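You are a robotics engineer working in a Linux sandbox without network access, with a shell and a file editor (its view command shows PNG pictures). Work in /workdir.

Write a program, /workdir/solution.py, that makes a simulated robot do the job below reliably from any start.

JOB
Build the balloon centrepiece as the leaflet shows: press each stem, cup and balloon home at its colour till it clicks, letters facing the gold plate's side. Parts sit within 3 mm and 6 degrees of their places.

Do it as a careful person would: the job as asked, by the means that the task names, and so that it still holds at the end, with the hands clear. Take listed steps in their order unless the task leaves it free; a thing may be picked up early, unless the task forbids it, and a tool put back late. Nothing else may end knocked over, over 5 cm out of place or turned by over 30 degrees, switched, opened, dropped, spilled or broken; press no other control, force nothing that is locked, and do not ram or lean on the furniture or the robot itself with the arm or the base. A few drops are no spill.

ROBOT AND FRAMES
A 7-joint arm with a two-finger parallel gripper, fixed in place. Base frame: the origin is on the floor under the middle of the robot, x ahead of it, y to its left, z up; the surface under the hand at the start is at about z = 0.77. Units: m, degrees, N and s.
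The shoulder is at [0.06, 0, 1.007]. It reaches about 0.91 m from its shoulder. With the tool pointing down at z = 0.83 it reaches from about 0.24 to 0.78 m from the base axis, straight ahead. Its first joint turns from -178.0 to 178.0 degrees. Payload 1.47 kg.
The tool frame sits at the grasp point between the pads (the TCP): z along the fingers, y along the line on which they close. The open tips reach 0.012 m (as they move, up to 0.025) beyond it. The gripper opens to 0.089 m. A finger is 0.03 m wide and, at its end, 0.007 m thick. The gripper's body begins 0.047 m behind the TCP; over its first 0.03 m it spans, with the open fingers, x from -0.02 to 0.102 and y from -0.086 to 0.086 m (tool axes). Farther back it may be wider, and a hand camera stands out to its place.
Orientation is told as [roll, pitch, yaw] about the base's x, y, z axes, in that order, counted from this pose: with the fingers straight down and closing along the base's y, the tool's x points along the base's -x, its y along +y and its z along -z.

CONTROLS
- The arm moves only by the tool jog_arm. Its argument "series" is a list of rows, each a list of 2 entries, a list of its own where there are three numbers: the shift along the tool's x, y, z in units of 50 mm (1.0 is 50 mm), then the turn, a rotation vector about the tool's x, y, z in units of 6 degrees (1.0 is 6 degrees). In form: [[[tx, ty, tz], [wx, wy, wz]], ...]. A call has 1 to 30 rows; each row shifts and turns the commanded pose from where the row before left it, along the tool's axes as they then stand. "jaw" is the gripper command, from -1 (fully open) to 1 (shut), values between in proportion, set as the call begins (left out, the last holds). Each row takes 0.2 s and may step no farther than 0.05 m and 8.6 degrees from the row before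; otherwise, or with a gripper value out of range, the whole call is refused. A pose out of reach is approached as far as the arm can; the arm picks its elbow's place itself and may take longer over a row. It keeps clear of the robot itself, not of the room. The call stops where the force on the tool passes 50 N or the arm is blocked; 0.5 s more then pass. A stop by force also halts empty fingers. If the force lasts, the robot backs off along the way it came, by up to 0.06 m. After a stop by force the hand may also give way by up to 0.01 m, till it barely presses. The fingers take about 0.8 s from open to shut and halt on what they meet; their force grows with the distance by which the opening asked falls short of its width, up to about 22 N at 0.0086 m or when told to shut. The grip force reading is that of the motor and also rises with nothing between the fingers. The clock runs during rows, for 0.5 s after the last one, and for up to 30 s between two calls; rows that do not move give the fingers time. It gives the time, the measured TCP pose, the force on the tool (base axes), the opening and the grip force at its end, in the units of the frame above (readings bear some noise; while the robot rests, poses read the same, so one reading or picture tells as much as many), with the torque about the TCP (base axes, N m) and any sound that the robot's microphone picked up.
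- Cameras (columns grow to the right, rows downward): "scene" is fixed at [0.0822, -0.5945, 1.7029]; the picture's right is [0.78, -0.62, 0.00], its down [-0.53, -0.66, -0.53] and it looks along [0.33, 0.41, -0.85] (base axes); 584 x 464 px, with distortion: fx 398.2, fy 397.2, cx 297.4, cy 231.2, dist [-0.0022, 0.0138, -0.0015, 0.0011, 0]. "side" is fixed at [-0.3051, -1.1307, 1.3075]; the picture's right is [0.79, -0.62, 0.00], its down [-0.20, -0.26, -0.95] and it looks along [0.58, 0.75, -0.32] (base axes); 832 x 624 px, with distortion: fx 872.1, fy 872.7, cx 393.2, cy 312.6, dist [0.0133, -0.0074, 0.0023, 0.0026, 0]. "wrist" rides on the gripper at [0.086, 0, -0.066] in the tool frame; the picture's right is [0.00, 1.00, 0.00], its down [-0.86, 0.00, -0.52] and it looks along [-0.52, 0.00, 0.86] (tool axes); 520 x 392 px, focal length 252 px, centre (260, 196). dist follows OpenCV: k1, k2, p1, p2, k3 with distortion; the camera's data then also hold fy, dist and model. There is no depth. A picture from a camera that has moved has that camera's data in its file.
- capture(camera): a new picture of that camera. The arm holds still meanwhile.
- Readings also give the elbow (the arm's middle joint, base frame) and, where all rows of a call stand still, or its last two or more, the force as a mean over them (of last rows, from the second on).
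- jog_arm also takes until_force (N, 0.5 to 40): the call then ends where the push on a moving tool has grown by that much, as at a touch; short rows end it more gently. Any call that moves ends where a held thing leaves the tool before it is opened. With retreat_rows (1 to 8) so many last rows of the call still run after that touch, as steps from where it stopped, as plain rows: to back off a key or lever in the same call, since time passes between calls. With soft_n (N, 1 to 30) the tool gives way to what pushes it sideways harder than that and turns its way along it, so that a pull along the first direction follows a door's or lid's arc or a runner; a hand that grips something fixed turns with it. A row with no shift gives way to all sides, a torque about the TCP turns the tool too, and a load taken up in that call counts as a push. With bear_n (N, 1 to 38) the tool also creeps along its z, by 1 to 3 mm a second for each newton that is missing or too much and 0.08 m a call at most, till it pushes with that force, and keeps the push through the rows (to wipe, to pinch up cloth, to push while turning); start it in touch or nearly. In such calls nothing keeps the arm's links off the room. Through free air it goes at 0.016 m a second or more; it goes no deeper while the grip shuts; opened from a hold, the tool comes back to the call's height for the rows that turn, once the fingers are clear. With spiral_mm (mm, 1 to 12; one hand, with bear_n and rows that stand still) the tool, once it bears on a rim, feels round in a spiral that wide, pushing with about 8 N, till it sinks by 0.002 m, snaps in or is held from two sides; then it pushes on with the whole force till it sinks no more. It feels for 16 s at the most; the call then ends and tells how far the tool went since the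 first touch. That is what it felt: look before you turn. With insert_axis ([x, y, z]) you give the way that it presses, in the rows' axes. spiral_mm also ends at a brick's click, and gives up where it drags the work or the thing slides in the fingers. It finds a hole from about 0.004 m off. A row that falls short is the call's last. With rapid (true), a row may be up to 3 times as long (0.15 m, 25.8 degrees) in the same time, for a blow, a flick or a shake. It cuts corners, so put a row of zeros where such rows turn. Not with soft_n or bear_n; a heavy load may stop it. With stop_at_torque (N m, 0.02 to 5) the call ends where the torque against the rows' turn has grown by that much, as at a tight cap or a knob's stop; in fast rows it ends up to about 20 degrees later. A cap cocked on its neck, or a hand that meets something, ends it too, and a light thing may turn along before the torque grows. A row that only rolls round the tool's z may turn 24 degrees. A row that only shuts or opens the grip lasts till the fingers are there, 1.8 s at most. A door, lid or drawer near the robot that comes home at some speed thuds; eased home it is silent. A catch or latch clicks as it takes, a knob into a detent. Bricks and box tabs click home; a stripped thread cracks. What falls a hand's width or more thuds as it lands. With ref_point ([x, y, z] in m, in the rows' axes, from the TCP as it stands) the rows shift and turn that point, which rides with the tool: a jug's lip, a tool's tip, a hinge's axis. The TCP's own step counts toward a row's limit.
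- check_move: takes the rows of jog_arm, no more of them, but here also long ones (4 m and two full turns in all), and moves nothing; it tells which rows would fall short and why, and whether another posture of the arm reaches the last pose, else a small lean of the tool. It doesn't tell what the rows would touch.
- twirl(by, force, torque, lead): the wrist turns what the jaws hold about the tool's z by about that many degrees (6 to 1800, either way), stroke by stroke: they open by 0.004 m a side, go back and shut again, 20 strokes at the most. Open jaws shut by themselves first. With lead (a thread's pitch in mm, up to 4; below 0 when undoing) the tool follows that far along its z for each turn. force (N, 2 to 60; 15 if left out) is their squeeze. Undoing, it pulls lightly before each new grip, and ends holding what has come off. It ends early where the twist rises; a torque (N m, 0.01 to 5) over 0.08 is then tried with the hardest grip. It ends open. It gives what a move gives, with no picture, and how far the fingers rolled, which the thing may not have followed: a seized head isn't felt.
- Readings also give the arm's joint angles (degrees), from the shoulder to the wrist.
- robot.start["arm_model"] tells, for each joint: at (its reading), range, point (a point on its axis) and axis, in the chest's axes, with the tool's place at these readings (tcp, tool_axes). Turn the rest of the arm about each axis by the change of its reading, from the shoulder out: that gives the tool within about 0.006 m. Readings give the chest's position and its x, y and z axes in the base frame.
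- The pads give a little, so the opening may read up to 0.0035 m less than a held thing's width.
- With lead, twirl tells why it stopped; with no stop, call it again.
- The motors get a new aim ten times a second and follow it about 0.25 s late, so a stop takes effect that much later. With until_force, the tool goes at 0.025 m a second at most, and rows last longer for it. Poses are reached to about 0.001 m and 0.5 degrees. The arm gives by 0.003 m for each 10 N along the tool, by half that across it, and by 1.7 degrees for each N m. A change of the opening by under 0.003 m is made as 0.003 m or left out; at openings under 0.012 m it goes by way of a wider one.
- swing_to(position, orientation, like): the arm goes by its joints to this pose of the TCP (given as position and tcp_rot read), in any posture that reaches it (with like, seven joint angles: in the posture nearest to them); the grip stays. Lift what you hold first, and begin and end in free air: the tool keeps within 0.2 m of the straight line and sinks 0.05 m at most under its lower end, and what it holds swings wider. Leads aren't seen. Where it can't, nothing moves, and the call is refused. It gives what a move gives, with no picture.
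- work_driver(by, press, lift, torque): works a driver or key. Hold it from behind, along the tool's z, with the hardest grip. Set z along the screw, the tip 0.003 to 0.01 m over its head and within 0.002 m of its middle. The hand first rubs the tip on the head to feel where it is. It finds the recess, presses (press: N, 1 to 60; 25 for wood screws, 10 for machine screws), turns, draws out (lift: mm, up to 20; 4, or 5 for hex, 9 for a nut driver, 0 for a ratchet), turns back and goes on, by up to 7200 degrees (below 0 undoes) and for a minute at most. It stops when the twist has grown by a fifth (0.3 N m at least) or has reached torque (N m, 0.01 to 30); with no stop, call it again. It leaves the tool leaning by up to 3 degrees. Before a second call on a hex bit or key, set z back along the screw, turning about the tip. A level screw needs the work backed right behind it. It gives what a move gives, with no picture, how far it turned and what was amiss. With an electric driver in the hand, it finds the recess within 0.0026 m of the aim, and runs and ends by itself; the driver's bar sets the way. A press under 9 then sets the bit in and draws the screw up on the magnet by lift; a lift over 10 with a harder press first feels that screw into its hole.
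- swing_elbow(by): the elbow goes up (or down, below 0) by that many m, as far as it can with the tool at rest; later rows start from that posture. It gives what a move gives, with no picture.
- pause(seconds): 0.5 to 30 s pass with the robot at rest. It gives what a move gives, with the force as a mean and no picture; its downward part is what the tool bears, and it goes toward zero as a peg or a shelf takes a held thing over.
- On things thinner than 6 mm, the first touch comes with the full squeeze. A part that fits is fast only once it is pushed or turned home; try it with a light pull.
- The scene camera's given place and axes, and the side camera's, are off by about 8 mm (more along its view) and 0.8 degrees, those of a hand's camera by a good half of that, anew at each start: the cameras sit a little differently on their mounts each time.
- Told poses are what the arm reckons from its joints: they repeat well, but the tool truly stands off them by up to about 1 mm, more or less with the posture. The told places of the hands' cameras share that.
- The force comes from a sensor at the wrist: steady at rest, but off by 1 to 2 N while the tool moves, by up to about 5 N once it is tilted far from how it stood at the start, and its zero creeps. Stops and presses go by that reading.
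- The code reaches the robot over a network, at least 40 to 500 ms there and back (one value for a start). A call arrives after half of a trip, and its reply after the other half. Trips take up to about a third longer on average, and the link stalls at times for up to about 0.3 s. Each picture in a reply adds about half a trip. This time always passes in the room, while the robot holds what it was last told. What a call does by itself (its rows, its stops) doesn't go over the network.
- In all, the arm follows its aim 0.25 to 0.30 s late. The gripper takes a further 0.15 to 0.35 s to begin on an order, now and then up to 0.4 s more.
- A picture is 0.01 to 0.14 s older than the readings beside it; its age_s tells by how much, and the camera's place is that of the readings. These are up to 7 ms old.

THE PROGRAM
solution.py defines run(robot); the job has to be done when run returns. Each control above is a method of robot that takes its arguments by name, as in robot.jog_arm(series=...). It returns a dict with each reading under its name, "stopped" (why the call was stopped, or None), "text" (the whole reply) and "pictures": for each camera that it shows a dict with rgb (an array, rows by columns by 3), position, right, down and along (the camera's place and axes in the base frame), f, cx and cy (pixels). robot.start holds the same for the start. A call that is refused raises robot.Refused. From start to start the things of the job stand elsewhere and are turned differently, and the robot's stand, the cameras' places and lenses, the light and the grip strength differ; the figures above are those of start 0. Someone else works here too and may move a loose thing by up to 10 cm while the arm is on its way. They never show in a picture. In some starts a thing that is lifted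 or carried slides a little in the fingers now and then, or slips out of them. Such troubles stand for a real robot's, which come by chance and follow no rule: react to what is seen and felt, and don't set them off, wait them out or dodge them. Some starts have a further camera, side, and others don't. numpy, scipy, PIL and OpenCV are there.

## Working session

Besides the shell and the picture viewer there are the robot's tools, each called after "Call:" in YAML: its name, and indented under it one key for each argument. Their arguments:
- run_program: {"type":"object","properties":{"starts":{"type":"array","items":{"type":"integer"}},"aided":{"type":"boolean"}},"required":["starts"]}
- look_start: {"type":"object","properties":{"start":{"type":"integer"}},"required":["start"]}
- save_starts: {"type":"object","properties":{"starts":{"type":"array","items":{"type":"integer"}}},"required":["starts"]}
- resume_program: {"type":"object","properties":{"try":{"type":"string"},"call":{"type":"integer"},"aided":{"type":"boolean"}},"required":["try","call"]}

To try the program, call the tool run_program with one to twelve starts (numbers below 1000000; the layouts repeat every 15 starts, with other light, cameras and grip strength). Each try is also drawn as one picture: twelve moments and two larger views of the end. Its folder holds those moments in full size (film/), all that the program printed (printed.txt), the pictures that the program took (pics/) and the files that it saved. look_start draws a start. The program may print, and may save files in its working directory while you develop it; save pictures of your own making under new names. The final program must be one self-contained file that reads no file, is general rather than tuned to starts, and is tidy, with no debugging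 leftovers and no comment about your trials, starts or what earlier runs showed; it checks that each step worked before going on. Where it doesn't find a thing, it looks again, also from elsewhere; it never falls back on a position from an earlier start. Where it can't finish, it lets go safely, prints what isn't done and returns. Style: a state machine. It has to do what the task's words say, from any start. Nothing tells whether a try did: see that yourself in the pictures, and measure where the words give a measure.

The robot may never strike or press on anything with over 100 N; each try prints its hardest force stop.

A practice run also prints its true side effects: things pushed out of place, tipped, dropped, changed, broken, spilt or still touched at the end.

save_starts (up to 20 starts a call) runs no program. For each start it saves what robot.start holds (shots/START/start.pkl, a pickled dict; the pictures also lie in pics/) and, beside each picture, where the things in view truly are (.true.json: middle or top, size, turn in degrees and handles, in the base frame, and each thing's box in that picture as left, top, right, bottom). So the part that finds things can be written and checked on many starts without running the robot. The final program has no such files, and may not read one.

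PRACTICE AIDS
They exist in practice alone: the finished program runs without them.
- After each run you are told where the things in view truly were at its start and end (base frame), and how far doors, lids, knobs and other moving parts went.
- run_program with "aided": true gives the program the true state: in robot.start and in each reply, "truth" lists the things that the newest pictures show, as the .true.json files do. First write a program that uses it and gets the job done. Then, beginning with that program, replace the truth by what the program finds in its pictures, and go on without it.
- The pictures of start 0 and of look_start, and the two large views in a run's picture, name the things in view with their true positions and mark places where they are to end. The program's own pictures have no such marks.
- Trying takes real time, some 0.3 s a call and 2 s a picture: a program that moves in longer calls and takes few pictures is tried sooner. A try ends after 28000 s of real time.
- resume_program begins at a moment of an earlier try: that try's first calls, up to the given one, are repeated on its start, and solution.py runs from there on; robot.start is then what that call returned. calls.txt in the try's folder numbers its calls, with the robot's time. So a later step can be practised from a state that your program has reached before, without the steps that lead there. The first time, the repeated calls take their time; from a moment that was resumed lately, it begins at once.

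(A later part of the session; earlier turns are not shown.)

```bash
cd /workdir && cat src/10_base.py src/20_parts.py src/22_part.py src/30_vision.py
```

```text
"""Builds the balloon centrepiece: five stems, five cups and five balloons, each pressed home at its colour.

Everything is found with the wrist camera by fitting the parts' outlines to its pictures.  Grasps and
paths are chosen against a model of the arm and of the things on the table, and a state machine takes
each part through picking, seating, pressing and checking.  Lengths are in metres, angles in radians,
and poses are 4 x 4 matrices.
"""
import copy
import dataclasses
import enum
import functools
import heapq
import itertools

import cv2
import numpy as np
from numpy.linalg import norm
from scipy import ndimage
from scipy.linalg import block_diag
from scipy.spatial.distance import cdist
from scipy.spatial.transform import Rotation

# ---------------------------------------------------------------------------------------------------
# Geometry
# ---------------------------------------------------------------------------------------------------

MM, DEG = 0.001, np.pi / 180
EX, EY, UP = np.eye(3)


def unit(v):
    v = np.asarray(v, float)
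    return v / np.maximum(norm(v, axis=-1, keepdims=True), 1e-12)


def pose(rotation=np.eye(3), place=(0, 0, 0)):
    rotation, place = np.asarray(rotation, float), np.asarray(place, float)
    T = np.zeros(np.broadcast_shapes(rotation.shape[:-2], place.shape[:-1]) + (4, 4))
    T[..., :3, :3], T[..., :3, 3], T[..., 3, 3] = rotation, place, 1
    return T


def shift(place):
    return pose(place=place)


def turn(axis, angle=1.0):
    vector = np.asarray(axis, float) * np.asarray(angle, float)[..., None]
    return pose(Rotation.from_rotvec(vector.reshape(-1, 3)).as_matrix().reshape(vector.shape + (3,)))


def aimed(z, y, place=(0, 0, 0)):
    """The pose whose z axis is z and whose y axis lies as near to y as it can."""
    z = unit(z)
    x = unit(np.cross(y, z))
    return pose(np.stack(np.broadcast_arrays(x, np.cross(z, x), z), -1), place)


def inverse(T):
    back = np.swapaxes(T[..., :3, :3], -1, -2)
    return pose(back, -(back @ T[..., :3, 3:])[..., 0])


def moved(T, points):
    return points @ np.swapaxes(T[..., :3, :3], -1, -2) + T[..., None, :3, 3]


def rotvec(T):
    return Rotation.from_matrix(T[..., :3, :3]).as_rotvec()


def nudged(T, step):
    """T after a shift and a turn (six numbers) in its own axes."""
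    return T @ shift(step[:3]) @ turn(step[3:])


def offset(T, other):
    """The step that nudges T to the other pose."""
    between = inverse(T) @ other
    return np.r_[between[:3, 3], rotvec(between)]


def angle_between(a, b):
    return np.arccos(np.clip(np.sum(unit(a) * unit(b), -1), -1, 1))


def circle(count):
    angles = np.arange(count) * 2 * np.pi / count
    return np.c_[np.cos(angles), np.sin(angles), np.zeros(count)]


def directions(count):
    """Unit vectors spread evenly over the sphere."""
    z = 1 - (2 * np.arange(count) + 1) / count
    angles = np.arange(count) * np.pi * (3 - np.sqrt(5))
    return np.c_[np.sqrt(1 - z * z) * np.cos(angles), np.sqrt(1 - z * z) * np.sin(angles), z]


def grid(*axes):
    return np.stack(np.meshgrid(*axes, indexing="ij"), -1).reshape(-1, len(axes))


def spread(place, angle):
    """The covariance of a pose with these standard deviations."""
    return np.diag(np.r_[np.ones(3) * place, np.ones(3) * angle] ** 2)


# ---------------------------------------------------------------------------------------------------
# The kit.  A part's z axis runs from its foot to its top, and its origin is the middle of a stem, of a
# cup's rim or of a balloon's body.  A balloon is thin along its y axis.  The weight's origin is the
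# middle of its top, and its x axis runs from the pink hole to the blue one.
# ---------------------------------------------------------------------------------------------------

PINK, ORANGE, TEAL, PURPLE, BLUE, WHITE, DARK, OTHER = range(8)
COLOURS = ("pink", "orange", "teal", "purple", "blue")
WEIGHT_SIZE = np.array([0.36, 0.072, 0.034])
HOLE_PITCH, DISC_RADIUS = 0.078, 0.0137
STEM_LENGTHS = (0.055, 0.100, 0.145, 0.100, 0.055)
LENS = np.array([0.0421, 0.018, 0.0421])
STROKE = 6.6 * MM
BOWL = [(-15, -20), (-15, 19.5), (1, 19.5), (9, 17), (12, 9), (9, 1.2), (1, -1.5), (-15, -1.5)]
LETTERS = ([BOWL],
           [[(-14.3, -19.7), (0, 20), (14.3, -19.7)], [(-9.8, -7.3), (9.8, -7.3)]],
           [BOWL, [(-2, -1.5), (14, -19.7)]],
           [[(-16, 19.5), (16, 19.5)], [(0, 19.5), (0, -20)]],
           [[(-14.3, 19.3), (0, -0.5), (14.3, 19.3)], [(0, -0.5), (0, -20)]])


def rings(*profile):
    """The corners of a convex turned piece, from (height, radius) pairs in millimetres."""
    return np.vstack([circle(32) * radius * 1.003 + UP * height for height, radius in profile]) * MM


def on_faces(flat):
    """Points of a drawing as they lie on a balloon's two faces."""
    bulge = LENS[1] * np.sqrt(1 - np.sum(flat ** 2, 1) / LENS[0] ** 2) + 0.2 * MM
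    front = np.c_[flat[:, 0], -bulge, flat[:, 1]]
    return np.vstack([front, front * [-1, -1, 1]])


def letter_edges(lines):
    """Points on the edges of a letter's strokes, a step along each edge, and a step out of the stroke."""
    strokes = [np.array(ends) * MM for line in lines for ends in zip(line, line[1:])]
    found = []
    for index, (a, b) in enumerate(strokes):
        left = unit(b - a)[::-1] * [-1, 1] * STROKE / 2
        corners = [a + left, b + left, b - left, a - left, a + left]
        for start, end in zip(corners, corners[1:]):
            count, along = int(norm(end - start) / (2.1 * MM)), unit(end - start)
            points = start + np.outer(np.arange(count) + 0.5, end - start) / count
            beyond = points + along[::-1] * [-1, 1] * 1.5 * MM
            keep = np.ones(count, bool)
            for c, d in strokes[:index] + strokes[index + 1:]:
                nearest = c + np.outer(np.clip((beyond - c) @ (d - c) / norm(d - c) ** 2, 0, 1), d - c)
                keep &= norm(beyond - nearest, axis=1) > STROKE / 2 + 0.8 * MM
            found.append(np.c_[points, points + along * 0.3 * MM, beyond][keep])
    found = np.vstack(found)
    return on_faces(found[:, :2]), on_faces(found[:, 2:4]), on_faces(found[:, 4:])


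class Shape:
    """Convex pieces with their colours; a balloon also has a lens of some colour, with a letter on it."""

    def __init__(self, pieces, lens=None, letter=None):
        self.pieces, self.lens, self.letter = pieces, lens, letter


def stem_shape(colour):
    top = STEM_LENGTHS[colour] / 2 / MM
    return Shape([(rings((-top, 2.7), (1.5 - top, 3.6), (15 - top, 3.6)), colour),
                  (rings((15 - top, 7.4), (19.5 - top, 7.4)), colour),
                  (rings((19.5 - top, 5), (top - 1.5, 5), (top, 4)), colour)])


def cup_shape(colour):
    return Shape([(rings((-36.1, 8.65), (-11, 8.85)), colour),
                  (rings((-11, 8.85), (-1.1, 14.1), (0, 14.1)), colour)])


def balloon_shape(colour):
    return Shape([(rings((-66, 2.7), (-64.5, 3.7), (-46, 3.7)), WHITE),
                  (rings((-46, 3.9), (-41, 4.6)), colour)], colour, letter_edges(LETTERS[colour]))


def hole(colour):
    return EX * (colour - 2) * HOLE_PITCH


DISCS = Shape([(rings((0, DISC_RADIUS / MM)) + hole(colour), colour) for colour in range(5)])


class Kind(enum.Enum):
    STEM, CUP, BALLOON = range(3)


class Part:
    """A stem, cup or balloon: its shape, its place on the weight, and where it is believed to be."""

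    def __init__(self, kind, colour):
        self.kind, self.colour = kind, colour
        self.name = f"{COLOURS[colour]} {kind.name.lower()}"
        self.pose = self.covariance = self.last_pose = None
        self.mounted = self.sure = self.unfound = False
        self.failures = self.parkings = self.false_alarms = self.clicks = 0
        length = STEM_LENGTHS[colour]
        stem_top = length - 0.015
        if kind is Kind.STEM:
            self.shape, self.foot, self.top = stem_shape(colour), -length / 2, length / 2
            self.depth, height = 0.015, stem_top - length / 2
            heights = np.linspace(self.foot + 0.004, self.top - 0.005, int(length / 0.005))
            radii = np.interp(heights - self.foot, [0.012, 0.016, 0.019, 0.023], [0.0037, 0.0075, 0.0075, 0.005])
            self.balls = np.c_[np.outer(heights, UP), radii]
        elif kind is Kind.CUP:
            self.shape, self.foot, self.top = cup_shape(colour), -0.036, 0.0
            self.depth, height = 0.012, stem_top + 0.024
            self.balls = np.vstack([np.c_[np.outer([-0.0275, -0.022, -0.0165, -0.011], UP), np.full(4, 0.009)],
                                    np.c_[circle(12) * 0.0105 - UP * 0.003, np.full(12, 0.0037)]])
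        else:
            self.shape, self.foot, self.top = balloon_shape(colour), -0.066, LENS[2]
            self.depth, height = 0.020, stem_top + 0.024 + 0.046
            rounds = [np.c_[circle(count)[:, [0, 2, 1]] * ring, np.full(count, radius)] for count, ring, radius in
                      ((1, 0, 0.018), (7, 0.014, 0.017), (14, 0.026, 0.0133), (24, 0.034, 0.0084))]
            self.balls = np.vstack(rounds + [np.c_[np.outer([-0.046, -0.054, -0.062], UP), np.full(3, 0.004)]])
        self.corners = np.vstack([corners for corners, _ in self.shape.pieces]
                                 + ([directions(120) * LENS] if kind is Kind.BALLOON else []))
        self.middle = UP * (self.foot / 2 if kind is Kind.CUP else 0)
        self.home = shift(hole(colour) + UP * height)

    def forget(self):
        self.last_pose, self.pose = self.pose, None

    def is_unmoved(self):
        """Whether the part's ends are where they were when it was last lost from sight."""
        ends = np.outer([self.foot, self.top], UP)
        return self.last_pose is not None and np.abs(moved(self.pose - self.last_pose, ends)).max() < 4 * MM

    def balls_at(self, T):
        """Balls (x, y, z, radius) that fill the part."""
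        centres = moved(T, self.balls[:, :3])
        return np.concatenate([centres, np.broadcast_to(self.balls[:, 3:], centres.shape[:-1] + (1,))], -1)

    def distance(self, points, T):
        balls = self.balls_at(T)
        return np.min(norm(points[:, None] - balls[:, :3], axis=-1) - balls[:, 3], axis=1)

    def flipped(self, T):
        return T @ shift(self.middle) @ turn(EX, np.pi) @ shift(-self.middle)


# ---------------------------------------------------------------------------------------------------
# Pictures and outline fitting
# ---------------------------------------------------------------------------------------------------

class Camera:
    """What all wrist pictures share: how the camera truly sits on its mount, and its white balance."""

    def __init__(self):
        self.mount, self.gains = np.eye(4), np.ones(3, np.float32)
        self.room = None


class View:
    def __init__(self, picture, camera, fingers=()):
        self.camera, self.raw, self.fingers = camera, picture["rgb"], fingers
        self.told = aimed(picture["along"], picture["down"], picture["position"])
        self.focal, self.centre = picture["f"], np.array([picture["cx"], picture["cy"]])
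        self.size = self.raw.shape[1::-1]
        self.classify()

    def classify(self):
        """Gives each pixel its likeliest label, and a bit for each colour that it might show."""
        self.rgb = self.raw.astype(np.float32) / 255 * self.camera.gains
        hue, saturation, value = cv2.split(cv2.cvtColor(cv2.GaussianBlur(self.rgb, (0, 0), 0.6), cv2.COLOR_RGB2HSV))
        chroma = saturation * value
        # Wood and orange differ by hue alone, at a hue that rises with brightness.
        self.warmth = (hue + 60) % 360 - 60 - (saturation - 0.7) * 8 - np.interp(
            value, [0.12, 0.25, 0.37, 0.52, 0.65, 0.75, 0.9], [8, 15, 20.5, 23, 24.8, 26, 27.2]).astype(np.float32)
        self.saturation = saturation

        def band(low, high, least):
            return ((hue - low) % 360 < high - low) & (saturation > least) & (chroma > 0.035)

        orange = (self.warmth < 0) | ((value > 0.78) & (saturation > 0.73) & (hue < 33))
        likely = {WHITE: (saturation < 0.2) & (value > 0.3),
                  DARK: (value <= 0.3) & (chroma < 0.075),
                  PINK: band(325, 366, 0.2) & (value > 0.25),
                  ORANGE: orange & (band(10, 40, 0.42) & (value > 0.3) | band(2, 40, 0.85) & (value > 0.15)),
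                  TEAL: band(135, 196, 0.3), PURPLE: band(252, 312, 0.35), BLUE: band(200, 238, 0.35)}
        sheen = ndimage.maximum_filter(likely[ORANGE], 11) & (self.warmth < 5) & (value > 0.7)
        possible = {WHITE: (saturation < 0.3) & (value > 0.25), PINK: band(315, 376, 0.15) & (value > 0.15),
                    ORANGE: (orange | sheen) & band(0, 40, 0.3), TEAL: band(65, 198, 0.15),
                    PURPLE: band(248, 355, 0.2), BLUE: band(198, 275, 0.14)}
        self.label, self.maybe = np.full(hue.shape, OTHER, np.uint8), np.zeros(hue.shape, np.uint8)
        for label, mask in likely.items():
            self.label[mask] = label
        for label, mask in possible.items():
            self.maybe[mask] |= 1 << label
        for corners in self.fingers:
            self.blank_out(corners)

    def covered_by(self, *things):
        """The pixels that some convex things cover, each given by its corners."""
        mask, into = np.zeros_like(self.label), inverse(self.pose)
        for corners in things:
            local = moved(into, corners)
            local = local[local[:, 2] > 0.02]
            if len(local) > 2:
                cv2.fillConvexPoly(mask, cv2.convexHull(np.rint(self.pixels(local)).astype(np.int32)), 1)
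        return mask

    def blank_out(self, corners, colour=None):
        """Marks as unknown what a convex thing covers (of one colour only, if given)."""
        mask = cv2.dilate(self.covered_by(corners), np.ones((5, 5))) > 0
        mask &= True if colour is None else self.label == colour
        self.label, self.maybe = np.where(mask, np.uint8(DARK), self.label), self.maybe * ~mask

    def without(self, parts):
        """A copy of this view in which these parts, given with their poses, are unknown."""
        view = copy.copy(self)
        for part, T in parts:
            view.blank_out(moved(T, part.corners))
        return view

    @property
    def pose(self):
        return self.told @ self.camera.mount

    def pixels(self, local):
        return local[..., :2] / np.maximum(local[..., 2:], 0.01) * self.focal + self.centre

    def project(self, points):
        return self.pixels(moved(inverse(self.pose), points))

    def inside(self, pixels, border=0):
        return np.all((pixels >= border) & (pixels <= np.array(self.size) - 1 - border), -1)

    def labels_at(self, pixels):
        at = np.clip(np.rint(pixels).astype(int), 0, np.array(self.size) - 1)
        return np.where(self.inside(pixels), self.label[at[..., 1], at[..., 0]], DARK)

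    def level(self, picture, corner, step, shape, border=0):
        """A picture of this view laid onto a level grid (rows along x) that begins at the given corner."""
        T = inverse(self.pose)
        lens = np.array([[self.focal, 0, self.centre[0]], [0, self.focal, self.centre[1]], [0, 0, 1]])
        warp = lens @ np.c_[T[:3, 1] * step, T[:3, 0] * step, moved(T, corner[None])[0]]
        flags = cv2.WARP_INVERSE_MAP | (cv2.INTER_NEAREST if picture.dtype == np.uint8 else cv2.INTER_LINEAR)
        laid = cv2.warpPerspective(picture, warp, (int(shape[1]), int(shape[0])), flags=flags, borderValue=border)
        depths = warp[2, 2] + np.add.outer(warp[2, 1] * np.arange(shape[0]), warp[2, 0] * np.arange(shape[1]))
        laid[depths < 0.03] = border
        return laid

    def on_level(self, pixels, height):
        """Where the rays through these pixels meet a level plane."""
        T = self.pose
        rays = np.c_[(pixels - self.centre) / self.focal, np.ones(len(pixels))] @ T[:3, :3].T
        return T[:3, 3] + rays * ((height - T[2, 3]) / rays[:, 2:])


def facing(points, eye):
    """How squarely the eye looks at these points of a balloon's faces (a cosine)."""
    return np.sum(unit(points / LENS ** 2) * unit(eye - points), -1)


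def outline(shape, to_view, view):
    """Points on the shape's visible outline, their outward picture normals, their colours, and which are on white."""
    pieces = list(shape.pieces)
    eye = inverse(to_view)[:3, 3]
    if shape.lens is not None:
        far = eye / LENS
        rim = circle(64) @ aimed(far, [0.3, 0.5, 0.8])[:3, :3].T * np.sqrt(max(1 - 1 / (far @ far), 0))
        pieces.append(((rim + far / (far @ far)) * LENS, shape.lens))
    hulls = []
    for corners, colour in pieces:
        local = moved(to_view, corners)
        pixels = view.pixels(local)
        if local[:, 2].min() < 0.02 or not view.inside(pixels).any():
            continue
        order = cv2.convexHull(pixels.astype(np.float32), returnPoints=False)[:, 0]
        if len(order) < 3:
            continue
        after = np.roll(order, -1)
        sides = pixels[after] - pixels[order]
        lengths = np.maximum(norm(sides, axis=1), 1e-6)
        normals = sides[:, ::-1] * [1, -1] / lengths[:, None]
        ends = np.cumsum(lengths)
        step = max(1.5, ends[-1] / 110)
        along = np.arange(step / 2, ends[-1], step)
        side = np.searchsorted(ends, along)
        part = 1 - (ends[side] - along) / lengths[side]
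        near, far = local[order[side], 2], local[after[side], 2]
        part = (part * near / (part * near + (1 - part) * far))[:, None]
        points = corners[order[side]] * (1 - part) + corners[after[side]] * part
        hulls.append((points, normals[side], colour, normals, np.sum(normals * pixels[order], 1)))
    found = [(np.zeros((0, 3)), np.zeros((0, 2)), np.zeros(0, int), np.zeros(0, bool))]
    for hull in hulls:
        points, normals, colour = hull[:3]
        pixels = view.pixels(moved(to_view, points))
        keep = view.inside(pixels, 3)
        for other in hulls:
            if other is not hull:
                keep &= np.max(pixels @ other[3].T - other[4], 1) > 0.7
        found.append((points[keep], normals[keep], np.full(keep.sum(), colour), np.full(keep.sum(), colour == WHITE)))
    if shape.letter is not None:
        points, ahead, _ = shape.letter
        pixels = view.pixels(moved(to_view, points))
        normals = unit(view.pixels(moved(to_view, ahead)) - pixels)[:, ::-1] * [-1, 1]
        keep = view.inside(pixels, 3) & (facing(points, eye) > 0.4)
        found.append((points[keep], normals[keep], np.full(keep.sum(), shape.lens), np.full(keep.sum(), True)))
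    return [np.concatenate(column) for column in zip(*found)]


def find_edges(view, pixels, normals, colours, reach):
    """How far along each normal the colour ends (NaN where it does not), and where other things hide it."""
    steps = np.arange(-np.ceil(reach) - 2, np.ceil(reach) + 2.1, 0.5)
    line = (pixels[:, None] + steps[:, None] * normals[:, None]).astype(np.float32)
    rgb = cv2.remap(view.rgb, line, None, cv2.INTER_CUBIC, borderMode=cv2.BORDER_REPLICATE)
    label = cv2.remap(view.label, line, None, cv2.INTER_NEAREST, borderValue=DARK)
    slope = norm(rgb[:, 2:] - rgb[:, :-2], axis=2)
    before, peak, after = slope[:, 2:-4], slope[:, 3:-3], slope[:, 4:-2]
    own = (cv2.remap(view.maybe, line, None, cv2.INTER_NEAREST) >> colours[:, None] & 1).astype(bool)
    ends = (own[:, :-8] | own[:, 1:-7] | own[:, 2:-6]) & (label[:, 8:] != colours[:, None]) & (label[:, 8:] != DARK)
    steps = steps[4:-4]
    merit = np.sqrt(peak) * ends * (peak >= before) * (peak >= after) / (1 + (steps / reach) ** 2 * 3)
    at = np.arange(len(pixels)), merit.argmax(1)
    fine = 0.25 * (after[at] - before[at]) / np.maximum(2 * peak[at] - before[at] - after[at], 1e-6)
    bleed = np.where(colours == WHITE, -0.1, 0.18)
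    middle = label.shape[1] // 2
    inner, outer = label[:, middle - 4], label[:, middle + 4]
    covered = (inner < WHITE) & (inner != colours) & (colours != WHITE) & ~own[:, middle - 4]
    return np.where(merit[at] > 0.1, steps[at[1]] + fine + bleed, np.nan), covered | (outer == DARK)


def equations(shape, T, views, reach):
    """Normal equations for steps of the shape's pose and of the camera's mount.

    Also counts the outline points that are in the frame, in sight, and on a matching edge, and of
    the last two kinds the white ones.
    """
    sums = [np.zeros((12, 12)), np.zeros(12), np.zeros(5)]
    for view in views:
        for total, term in zip(sums, view_equations(shape, T, view, reach)):
            total += term
    return sums


def view_equations(shape, T, view, reach):
    to_view = inverse(view.pose) @ T
    points, normals, colours, white = outline(shape, to_view, view)
    in_frame = len(points)
    if view.camera.room and in_frame:
        shown = ~view.camera.room.screens.hide(view.pose[:3, 3], moved(T, points))
        points, normals, colours, white = points[shown], normals[shown], colours[shown], white[shown]
    if len(points) < 6:
        return 0, 0, [in_frame, 0, 0, 0, 0]
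    local = moved(to_view, points)
    scale = view.focal / np.median(local[:, 2])
    blur = max(1, 0.7 * MM * scale)
    reach = np.clip(reach * scale, 2 * blur, 40)
    gaps, hidden = find_edges(view, view.pixels(local), normals, colours, reach)
    weights = np.nan_to_num(np.maximum(1 - (gaps / (reach + 0.5)) ** 2, 0) ** 2 / (1 + (3 * gaps / reach) ** 2))
    gaps = np.nan_to_num(gaps, nan=99)
    pull = np.c_[normals, -np.sum(normals * local[:, :2], 1) / local[:, 2]] * view.focal / local[:, 2:]
    own = pull @ to_view[:3, :3]
    # The last three columns take up what all edges of one picture share: a bias and a small shift.
    rows = np.c_[own, np.cross(points, own), -pull, -np.cross(local, pull), np.ones(len(pull)), normals]
    weighted = rows.T * weights / (0.7 * blur) ** 2
    H, g = weighted @ rows, weighted @ gaps
    common = np.linalg.inv(H[12:, 12:] + np.diag(1 / (np.array([0.25, 0.3, 0.3]) * blur) ** 2))
    shared = H[:12, 12:] @ common
    matched = np.exp(-((gaps - rows[:, 12:] @ common @ g[12:]) / (1.4 * blur)) ** 2)
    in_sight = (matched > 0.3) | ~hidden
    counts = np.array([in_frame, in_sight.sum(), matched.sum(), in_sight[white].sum(), matched[white].sum()])
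    return H[:12, :12] - shared @ H[12:, :12], g[:12] - shared @ g[12:], counts


def fit(shape, guess, covariance, views, reach, rounds=(1, 1, 0.7, 0.5, 0.35, 0.25, 0.15, 0, 0), shown=0.45):
    """The pose that suits both the guess and the views: (pose, covariance, matched share of the outline).

    Hidden stretches of the outline do not count against the share, so long as a part of it is shown.
    """
    T, prior = guess, np.linalg.inv(covariance)
    for reach in reach * np.array(rounds):
        H, g, counts = equations(shape, T, views, reach)
        H = H[:6, :6] + prior
        T = nudged(T, np.linalg.solve(H, g[:6] + prior @ offset(T, guess)))
    share = counts[2] / max(counts[1], counts[0] * shown, 20)
    if shape.letter is not None and len(views) > 1:
        share = min(share, 0.2 + counts[4] / max(counts[3], 40))
    return T, np.linalg.inv(H), share


def calibrate(camera, weight, views, reach):
    """Fits the camera's mount together with the weight's pose, of which it takes a guess; gives that pose."""
    priors = np.linalg.inv([spread([0.02, 0.02, 0.002], [0.001, 0.001, 0.05]), spread(10 * MM, 1 * DEG)])
    T = weight
    for share in (1, 1, 0.7, 0.5, 0.3, 0.7, 0.5, 0.3, 0.15, 0.5, 0.3, 0.15, 0, 0.3, 0.15, 0, 0):
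        H, g, _ = equations(DISCS, T, views, reach * share)
        pull = np.r_[priors[0] @ offset(T, weight), priors[1] @ offset(camera.mount, np.eye(4))]
        step = np.linalg.solve(H + block_diag(*priors), g + pull)
        T, camera.mount = nudged(T, step[:6]), nudged(camera.mount, step[6:])
    return T
```

```bash
cd /workdir && cat src/35_room.py src/40_find.py
```

```text
# ---------------------------------------------------------------------------------------------------
# The table and what stands on it
# ---------------------------------------------------------------------------------------------------

TABLE, TALLEST = 0.77, 0.29
TABLE_LOW, TABLE_HIGH = np.array([0.15, -0.75]), np.array([1.0, 0.7])


def box(low, high, frame=np.eye(4)):
    low, high = np.array(low, float), np.array(high, float)
    return frame @ shift((low + high) / 2), np.abs(high - low) / 2


class Boxes:
    def __init__(self, boxes):
        self.boxes = boxes
        into = inverse(np.array([T for T, _ in boxes]))
        self.axes = into[:, :3, :3].transpose(2, 1, 0).reshape(3, -1).astype(np.float32)
        self.origins = into[:, :3, 3].T.astype(np.float32)
        self.halves = np.array([half for _, half in boxes], np.float32).T

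    def within(self, low, high):
        """The first box and those that may reach between two corners."""
        beyond = np.maximum(np.abs(self.local((low + high) / 2)) - self.halves, 0)
        extent = (np.abs(self.axes.T) @ (high - low) / 2).reshape(3, -1)
        return Boxes([self.boxes[0]] + list(itertools.compress(self.boxes[1:], np.all(beyond < extent, 0)[1:])))

    def local(self, points):
        flat = points.reshape(-1, 3).astype(np.float32) @ self.axes
        return flat.reshape(points.shape + (len(self.boxes),)) + self.origins

    def distance(self, points):
        """The distance from each point to the nearest box (below zero inside it)."""
        beyond = np.abs(self.local(points)) - self.halves
        return np.min(norm(np.maximum(beyond, 0), axis=-2) + np.minimum(beyond.max(-2), 0), -1)

    def hide(self, eye, points):
        """Whether a box stands between the eye and each point."""
        start = self.local(eye)
        rays = self.local(points + unit(eye - points) * 2 * MM) - start
        rays = np.where(np.abs(rays) < 1e-7, 1e-7, rays)
        a, b = (-self.halves - start) / rays, (self.halves - start) / rays
        return np.any(np.maximum(np.minimum(a, b).max(-2), 0) < np.minimum(np.maximum(a, b).min(-2), 1), -1)


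class Map:
    """What the views agree on at the table's level: a hue and a saturation for each cell."""

    STEP = 2.5 * MM
    LOW, SIZE = np.array([0.1, -0.85]), (390, 680)

    def __init__(self, views, height):
        corner = np.r_[self.LOW, height]

        def laid(name, border=0):
            return np.array([view.level(getattr(view, name), corner, self.STEP, self.SIZE, border) for view in views])

        labels, rgb = laid("label", DARK), laid("rgb")
        self.warmth = self.quantile(np.clip(laid("warmth"), 0, 20), labels == OTHER, 0.5)
        self.saturation = self.quantile(laid("saturation"), labels != DARK, 0.7, 1.0)
        self.seen = np.any(labels != DARK, 0)
        lit = ndimage.minimum_filter(labels != DARK, (1, 5, 5))
        self.edges = [self.quantile(norm(np.roll(rgb, 1, axis) - np.roll(rgb, -1, axis), axis=-1), lit, 0.3, 0.0)
                      for axis in (1, 2)]
        self.places = (self.LOW + grid(*map(np.arange, self.SIZE)) * self.STEP).reshape(self.SIZE + (2,))

    @staticmethod
    def quantile(layers, valid, share, default=np.nan):
        rank = np.rint(share * (valid.sum(0) - 1)).astype(int)
        ranked = np.take_along_axis(np.sort(np.where(valid, layers, np.inf), 0), np.maximum(rank, 0)[None], 0)[0]
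        return np.where(np.isfinite(ranked), ranked, default)

    def within(self, frame, half):
        local = (self.places - frame[:2, 3]) @ frame[:2, :2]
        return np.all(np.abs(local) < half[:2], -1)

    def match(self, values, inner, outer, limit, headings):
        """The level pose at which the values at the inner points most exceed those at the outer ones."""
        def scores(candidates):
            frames = turn(UP, candidates[:, 2])[:, :2, :2].swapaxes(1, 2)
            cells = [(candidates[:, None, :2] + points @ frames - self.LOW) / self.STEP for points in (inner, outer)]
            a, b = (cv2.remap(values, at[..., ::-1].astype(np.float32), None, cv2.INTER_LINEAR, borderValue=np.nan)
                    for at in cells)
            return np.nan_to_num(np.clip((a - b) / limit, -1, 1)).mean(1)

        values = values.astype(np.float32)
        found = []
        for heading in headings:
            candidates = grid(np.arange(0.25, 0.9, 0.006), np.arange(-0.6, 0.6, 0.006), [heading])
            found.append(candidates[scores(candidates).argmax()])
        found = np.array(found)
        best = found[scores(found).argmax()]
        for width in (1, 0.3):
            near = np.linspace(-width, width, 9)
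            candidates = best + grid(near * 0.006, near * 0.006, near * 3 * DEG)
            fits = scores(candidates)
            best = candidates[fits > fits.max() - 0.004].mean(0)
        return shift([best[0], best[1], 0]) @ turn(UP, best[2]), fits.max()

    def plate(self, values, half):
        """A rack's plate, which is yellower than the table.  Its y axis points away from the robot."""
        along = np.linspace(-0.92, 0.92, 12)
        rim = np.vstack([grid(along, [-1, 1]), grid([-1, 1], along)])
        outward = np.where(np.abs(rim) == 1, rim, 0) * 4.5 * MM
        return self.match(values, rim * half - outward, rim * half + outward, 7.0, np.arange(-135, -44, 3) * DEG)

    def board(self, values, half_width):
        """The foot of the leaflet: a white strip with table before it and at both its ends."""
        along = np.linspace(-0.95, 0.95, 20) * half_width
        ends = grid([-1, 1], np.linspace(0.004, 0.016, 5))
        inner = np.vstack([grid(along, [0.005]), ends * [half_width - 0.008, 1]])
        outer = np.vstack([grid(along, [-0.005]), ends * [half_width + 0.018, 1]])
        return self.match(values, inner, outer, 1.0, np.arange(-135, -44, 2) * DEG)

    def line(self, axis, span, low, high):
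        """The place, between low and high along an axis, of the clearest edge that runs through a span."""
        places = self.LOW[axis] + np.arange(self.SIZE[axis]) * self.STEP
        strength = np.sum(np.minimum(self.edges[axis], 0.08) * span, 1 - axis) / np.maximum(span.sum(1 - axis), 20)
        return places[np.argmax(strength * (places > low) * (places < high))]


class Room:
    """Boxes for the table, the wall, the weight, the racks, the leaflet and other tall things."""

    def __init__(self):
        self.table, self.weight = TABLE, np.eye(4)
        self.low_things, self.tall_things, self.racks = [], [], []
        self.front = self.back = self.right = self.left = None
        self.keep_above(TALLEST)

    def keep_above(self, height):
        """Keeps the hand this high over the table, while what stands there is not yet known."""
        self.headroom = height
        self.unknown = [box((0.25, -1, 0), (2, 1, self.table + height))] if height else []
        self.place_weight(self.weight)

    def place_weight(self, weight):
        self.weight = weight
        half = WEIGHT_SIZE / 2
        self.weight_box = box(-half * [1, 1, 2], half * [1, 1, 0], weight)
        self.solid = Boxes([box((-2, -2, 0), (2, 2, self.table)), self.weight_box]
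                           + self.low_things + self.tall_things + self.unknown)
        corners = [moved(T, grid([-1, 1], [-1, 1], [1]) * half) for T, half in self.solid.boxes[1:]]
        self.knobs = np.c_[np.vstack(corners), np.zeros(4 * len(corners))]
        self.screens = Boxes([self.weight_box] + self.low_things[:6] + self.tall_things[:1])

    def find_racks(self, plan):
        """Finds the two racks, with their rails and pegs; keeps the known ones unless both are seen clearly."""
        level = shift(UP * self.table)
        warmth = np.where(plan.within(self.weight, WEIGHT_SIZE / 2 + 0.006), np.nan, plan.warmth)
        balloon_rack, first = plan.plate(warmth, np.array([0.099, 0.119]))
        warmth[plan.within(balloon_rack, np.array([0.099, 0.119]))] = np.nan
        stem_rack, second = plan.plate(warmth, np.array([0.104, 0.079]))
        if self.racks and min(first, second) < 0.3:
            return False
        self.racks = stem_rack, balloon_rack = level @ stem_rack, level @ balloon_rack
        self.low_things = [box((-0.099, -0.119, 0), (0.099, 0.119, 0.008), balloon_rack),
                           box((-0.104, -0.079, 0), (0.104, 0.079, 0.008), stem_rack),
                           box((-0.1, 0.032, 0), (0.1, 0.068, 0.026), stem_rack)]
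        self.low_things += [box((-0.08, y - 0.015, 0), (0.08, y + 0.015, 0.026), balloon_rack) for y in (-0.09, 0, 0.09)]
        self.low_things += [box((x - 0.004, -0.044, 0), (x + 0.004, -0.036, 0.018), stem_rack)
                            for x in np.arange(-2, 3) * 0.04]
        self.place_weight(self.weight)
        return True

    def find_bounds(self, plan):
        """Finds the leaflet, the table's edges and tall things; tells whether the leaflet was seen clearly."""
        unknown = plan.within(self.weight, WEIGHT_SIZE / 2 + 0.01) | ~plan.seen
        leaflet, score = plan.board(np.where(unknown, np.nan, cv2.blur(1.0 * (plan.saturation < 0.3), (3, 3))), 0.21)
        self.leaflet = leaflet = shift(UP * self.table) @ leaflet
        corners = np.vstack([moved(T, grid([-1, 1], [-1, 1], [0]) * half) for T, half in self.low_things[:2]])
        (near, right, _), (_, left, _) = corners.min(0), corners.max(0)
        x, y = plan.places[..., 0], plan.places[..., 1]
        self.front = plan.line(0, (y > right) & (y < left), 0.15, near - 0.008)
        wood = plan.seen & (plan.saturation > 0.45) & (plan.warmth < 9) & (y > right) & (y < left + 0.1)
        self.back = max(x[wood.sum(1) > 30, 0].max(initial=0), leaflet[0, 3] + 0.17)
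        self.right = plan.line(1, (x > self.front) & (x < self.back), -0.8, right + 0.004)
        self.left = left + 0.1
        self.tall_things = [box((-0.212, 0, 0), (0.212, 0.05, 0.305), leaflet @ turn(EX, -28 * DEG)),
                            box((-0.212, 0.1, 0), (0.212, 0.2, 0.15), leaflet),
                            box((self.back - 0.005, -2, 0), (2, 2, 3)), box((self.back - 0.22, -2, 1.42), (2, 2, 3)),
                            box((0.2, -2, 0), (2, self.right - 0.2, 1.2))]
        grey = ~unknown & (plan.saturation < 0.25) & (x > self.front) & (x < self.back - 0.03) & (y > self.right)
        blobs, count = ndimage.label(ndimage.minimum_filter(ndimage.maximum_filter(grey, 5), 17))
        for blob in range(1, count + 1):
            places = plan.places[blobs == blob]
            # Glare looks grey too, but it does not reach the back of the table, where the tall things stand.
            if len(places) > 300 and places[:, 0].max() > leaflet[0, 3] + 0.05 and not np.any(
                    plan.within(leaflet, np.array([0.21, 0.2]))[blobs == blob]):
                low, high = places.min(0) - 0.02, places.max(0) + 0.1
                self.tall_things.append(box((*low, 0), (*high, self.table + 0.5)))
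        self.place_weight(self.weight)
        return score > 0.5

    def print_corners(self):
        """Points that span the leaflet's printed face."""
        board, half = self.tall_things[0]
        return moved(board, grid(np.linspace(-1, 1, 9), [-1], np.linspace(-0.8, 1, 9)) * half)

    def is_free(self, points):
        """Whether a loose part's colour could truly be at these points, unlike a disc's or a printed one."""
        return Boxes([self.weight_box] + self.tall_things[:2]).distance(points) > 3 * MM

    def can_hold(self, part, T):
        """Whether a loose part could be resting at this pose."""
        balls = part.balls_at(T)
        middle = moved(T, part.middle[None])
        return self.is_free(middle)[0] and -0.008 < np.min(balls[:, 2] - balls[:, 3]) - self.table < 0.06

    def settled(self, part, T):
        """A part's pose, lifted if need be so that it does not sink into the table or a rack's plate."""
        corners = moved(T, part.corners)
        sunk = -Boxes(self.solid.boxes[:1] + self.low_things[:2]).distance(corners).min()
        return shift(UP * np.clip(sunk, 0, 3 * MM)) @ T

# ---------------------------------------------------------------------------------------------------
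# Finding the weight and the loose parts
# ---------------------------------------------------------------------------------------------------

def nearest_views(views, point, count):
    """The views that show a point from closest by."""
    pixels = [view.project(point[None]) for view in views]
    seeing = [view for view, at in zip(views, pixels) if view.inside(at, 12)[0]
              and np.any(view.labels_at(at + circle(4)[:, :2] * 6) != DARK)
              and (point - view.pose[:3, 3]) @ view.pose[:3, 2] > 0.03]
    return sorted(seeing, key=lambda view: norm(view.pose[:3, 3] - point))[:count]


def spot_weight(views, top):
    """A rough pose of the weight, from coloured spots on white that stand in the discs' row; or None."""
    low, step, size = np.array([0.1, -0.8, top]), 3 * MM, (300, 530)
    radii = norm(grid(*[np.arange(-10, 11)] * 2), axis=1).reshape(21, 21) * step
    disc, ring = (np.float32(mask / mask.sum()) for mask in (radii < 0.012, (radii > 0.019) & (radii < 0.03)))
    spots = np.zeros((5, *size), np.float32)
    for view in views:
        label = view.level(view.label, low, step, size, DARK)
        white = cv2.filter2D(np.float32(label == WHITE), -1, ring)
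        spots = np.maximum(spots, [cv2.filter2D(np.float32(label == colour), -1, disc) * white for colour in range(5)])
    spots = [cv2.blur(cv2.dilate(spot, np.ones((3, 3))), (3, 3)) for spot in spots]
    best = (1.6, None)
    for T in turn(UP, np.arange(180) * 2 * DEG):
        cells = np.rint(moved(T, np.array([hole(colour) for colour in range(5)]))[:, :2] / step).astype(int)
        score = sum(np.roll(spot, -cell, (0, 1)) for spot, cell in zip(spots, cells))
        if score.max() > best[0]:
            best = (score.max(), shift(low + np.r_[np.unravel_index(score.argmax(), size), 0] * step) @ T)
    return best[1]


def balance_white(camera, weight, views):
    """Sets the white balance by the weight's top, which is a slightly warm white."""
    points = moved(weight, grid(np.linspace(-0.17, 0.17, 30), [-0.026, 0.026], [0]))
    seen = []
    for view in views:
        pixels = view.project(points)
        at = pixels[view.labels_at(pixels) == WHITE].astype(int)
        seen.append(view.raw[at[:, 1], at[:, 0]])
    seen = np.vstack(seen)
    if len(seen) > 40:
        white = np.median(seen, 0)
        camera.gains = (np.array([1.04, 1.01, 0.95]) * white.mean() / white).astype(np.float32)
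        for view in views:
            view.classify()


def unexplained(view, room, known):
    """A view's labels without the discs, the leaflet's print and the parts whose poses are known."""
    view = view.without(known)
    view.blank_out(room.print_corners())
    for corners, colour in DISCS.pieces:
        view.blank_out(moved(room.weight, corners), colour)
    return view.label


def colour_shares(views, labels, low, size, step):
    """For each colour and each cell of a grid, the share of the views that show that colour there."""
    hits, blank = np.zeros((5, *size), np.uint8), np.zeros(size, np.uint8)
    for view, label in zip(views, labels):
        laid = np.stack([view.level(label, low + UP * k * step, step, size, DARK) for k in range(size[2])], -1)
        blank += (laid == OTHER) * np.uint8(2) + (laid == WHITE)
        for colour in range(5):
            hits[colour] += laid == colour
    return [(seen > 1) * seen / (seen + blank * np.float32(0.5) + np.float32(0.5)) for seen in hits]


def clumps(part, share, low, step, room):
    """Groups of places where the part's middle may be."""
    filled = ndimage.uniform_filter(share, {Kind.BALLOON: 9, Kind.CUP: 4, Kind.STEM: 2}[part.kind])
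    cells = np.argwhere((share > 0.45) | (filled > 0.3))
    cells = cells[room.is_free(low + cells * step)]
    places, filled = low + cells * step, filled[tuple(cells.T)]
    radius = 0.024 if part.kind is Kind.CUP else part.top * 1.1
    for _ in range(6):
        if filled.max(initial=0) < 0.33:
            return
        near = norm(places - places[filled.argmax()], axis=1) < radius
        group = places[near & (filled > 0.6 * filled.max())]
        yield group[np.random.default_rng(0).permutation(len(group))[:200]]
        filled = np.where(near, 0, filled)


def rough_poses(part, places, views, count):
    """The few distinct poses, with the middle at one of these places, whose extent best fits the colour."""
    axes = np.vstack([UP, directions(120), circle(60 if part.kind is Kind.STEM else 24)])
    frames = aimed(axes, [0.3, 0.5, 0.8])
    if part.kind is Kind.BALLOON:
        frames = frames[axes[:, 2] >= 0] @ turn(EX, np.pi / 2)
        corners, margin = directions(200) * LENS, 4 * MM
    else:
        corners, margin = part.corners[::2] - part.middle, 2.5 * MM
    spine = moved(frames, np.outer(np.linspace(-0.8, 0.8, 5) * corners[:, 2].max(), UP))
    corners, centre = moved(frames, corners), places.mean(0)
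    weights = np.r_[np.full(12, 1 / 12), np.full(12, -1 / 12), np.full(5, 0.15)].astype(np.float32)
    scores = np.zeros((len(places), len(frames)))
    for view in views:
        outward = circle(12) @ aimed(centre - view.pose[:3, 3], [0.3, 0.5, 0.8])[:3, :3].T
        extremes = np.take_along_axis(corners, (corners @ outward.T).argmax(1)[..., None], 1)
        probes = np.concatenate([extremes - outward * margin, extremes + outward * margin, spine], 1)
        around = view.project(centre + probes.reshape(-1, 3)) - view.project(centre[None])
        pixels = view.project(places).astype(np.float32)[:, None] + around.astype(np.float32)
        own = np.where(view.label == part.colour, 1, 0.3 * ((view.label < WHITE) | (view.label == DARK)))
        seen = cv2.remap(cv2.blur(own.astype(np.float32), (3, 3)), pixels, None, cv2.INTER_LINEAR, borderValue=0.3)
        scores += seen.reshape(scores.shape + (-1,)) @ weights / (len(views) + 0.5)
    column = 1 if part.kind is Kind.BALLOON else 2
    chosen = []
    while len(chosen) < count and scores.max() > 0.3:
        place, frame = np.unravel_index(scores.argmax(), scores.shape)
        chosen.append((scores.max(), shift(places[place]) @ frames[frame] @ shift(-part.middle), views))
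        alike = frames[:, :3, column] @ frames[frame, :3, column]
        alike = alike if part.kind is Kind.CUP else np.abs(alike)
        scores[np.ix_(norm(places - places[place], axis=1) < 0.012, alike > 0.85)] = 0
    return chosen


def turned_by_letter(shape, T, views):
    """A balloon's pose, turned in its own plane till its letter and peg lie where the views show white."""
    edges, _, beyond = shape.letter
    peg = np.outer([-0.050, -0.054, -0.058, -0.062], UP)
    poses = T @ turn(EY, np.arange(90) * 4 * DEG)
    scores = np.zeros(len(poses))
    for view in views:
        def white(points):
            return view.labels_at(view.project(moved(poses, points))) == WHITE

        eyes = moved(inverse(poses), view.pose[None, :3, 3])
        weights = np.maximum(facing(edges, eyes) - 0.2, 0)
        scores += np.sum(weights * (1.0 * white(edges * 2.5 - beyond * 1.5) - white(beyond * 1.5 - edges * 0.5)), 1)
        scores += np.sum(white(peg) & ~white(peg + EX * 0.008) & ~white(peg - EX * 0.008), 1) * 1.5
    return poses[scores.argmax()]


def fit_from_rough(part, T, views):
    """Fits a part from a rough pose, also the other way up: (pose, covariance, matched share)."""
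    loose, quick = spread(8 * MM, 0.5), (1, 1, 0.6, 0.3, 0)
    if part.kind is not Kind.BALLOON:
        first = fit(part.shape, T, loose, views, 7 * MM)
        second = fit(part.shape, part.flipped(first[0]), loose, views, 6 * MM)
        return max(first, second, key=lambda result: result[2])
    for _ in range(5):
        before, T = T, fit(Shape([], part.colour), T, loose, views, 12 * MM, quick)[0]
        if angle_between(before[:3, 1], T[:3, 1]) < 2 * DEG:
            break
    standing = abs(T[2, 1]) < 0.25 and T[2, 3] > views[0].camera.room.table + 0.064
    T = aimed(UP, T[:3, 1], T[:3, 3]) if standing else turned_by_letter(part.shape, T, views)
    return fit(part.shape, T, loose, views, 4 * MM)


def resting(part, T, covariance, views, room):
    """Refits a part that is known roughly, as standing straight if it may be: (pose, covariance, share)."""
    rounds, free = (1, 1, 0.6, 0.3, 0, 0), np.diag([1, 1, 1, 0, 0, 1])
    result = fit(part.shape, T, covariance, views, 4 * MM, rounds)
    if angle_between(T[:3, 2], UP) < (12 if len(views) > 1 else 2) * DEG:
        covariance = free @ covariance @ free + spread(0, 0.5 * DEG)
        straight = fit(part.shape, aimed(UP, T[:3, 1], T[:3, 3]), covariance, views, 4 * MM, rounds)
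        result = straight if straight[2] > result[2] - 0.05 else result
    return room.settled(part, result[0]), *result[1:]


def contradictions(part, poses, view, background):
    """For each pose of a held part, the area of the picture that speaks against it, in square metres at the part.

    That is lit background well inside the outline, and the part's colour running on well beyond it.
    """
    scale = view.focal / norm(poses[0, :3, 3] - view.pose[:3, 3])
    margin = np.ones((2 * int(round(1.7 * MM * scale)) + 1,) * 2)
    pieces = [corners[::2] for corners, colour in part.shape.pieces if colour != WHITE]
    pieces += [directions(150) * LENS] if part.kind is Kind.BALLOON else []
    masks = [view.covered_by(*(moved(T, corners) for corners in pieces)) for T in poses]
    lit = (view.rgb.max(2) > 0.36) & (view.label != DARK) & (view.maybe >> part.colour & 1 == 0)
    blobs = ndimage.label(lit)[0]
    lit &= np.isin(blobs, blobs[masks[0] == 0])
    if part.kind is Kind.BALLOON:
        points = part.shape.letter[2]
        shown = facing(points, (inverse(poses[0]) @ view.pose)[:3, 3]) > -0.1
        lit &= view.covered_by(*(moved(poses[0], points[shown & (points[:, 1] * side > 0)]) for side in (1, -1))) == 0
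    own = view.label == part.colour
    blobs = ndimage.label(own)[0]
    own &= np.isin(blobs, blobs[masks[0] > 0]) & (cv2.dilate(view.covered_by(*background), margin) == 0)
    return np.array([np.sum(lit & (cv2.erode(mask, margin) > 0)) + np.sum(own & (cv2.dilate(mask, margin) == 0))
                     for mask in masks]) / scale ** 2


def find_parts(parts, known, views, low, high, room):
    """Looks for parts in a box over the table, large ones first; gives the fit of each one that is found."""
    step, found = 4 * MM, {}
    size = np.ceil((high - low) / step).astype(int)
    for kind in sorted({part.kind for part in parts}, key=lambda kind: -kind.value):
        poses = [(part, part.pose) for part in known] + [(part, result[0]) for part, result in found.items()]
        shares = colour_shares(views, [unexplained(view, room, poses) for view in views], low, size, step)
        for part in (part for part in parts if part.kind is kind):
            guesses = []
            for places in clumps(part, shares[part.colour], low, step, room):
                near = nearest_views(views, places.mean(0), 6)
                guesses += rough_poses(part, places, near, 4) if len(near) > 1 else []
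            best = (None, None, 0.55)
            for rank, (_, T, near) in enumerate(sorted(guesses, key=lambda guess: -guess[0])[:7]):
                result = fit_from_rough(part, T, near)
                if result[2] > best[2] and room.can_hold(part, result[0]):
                    best = found[part] = result
                if best[2] > 0.86 - 0.04 * rank:
                    break
            if part in found:
                near = nearest_views(views, best[0][:3, 3], 6)
                found[part] = resting(part, best[0], spread(3 * MM, 10 * DEG), near, room)
    return found
```

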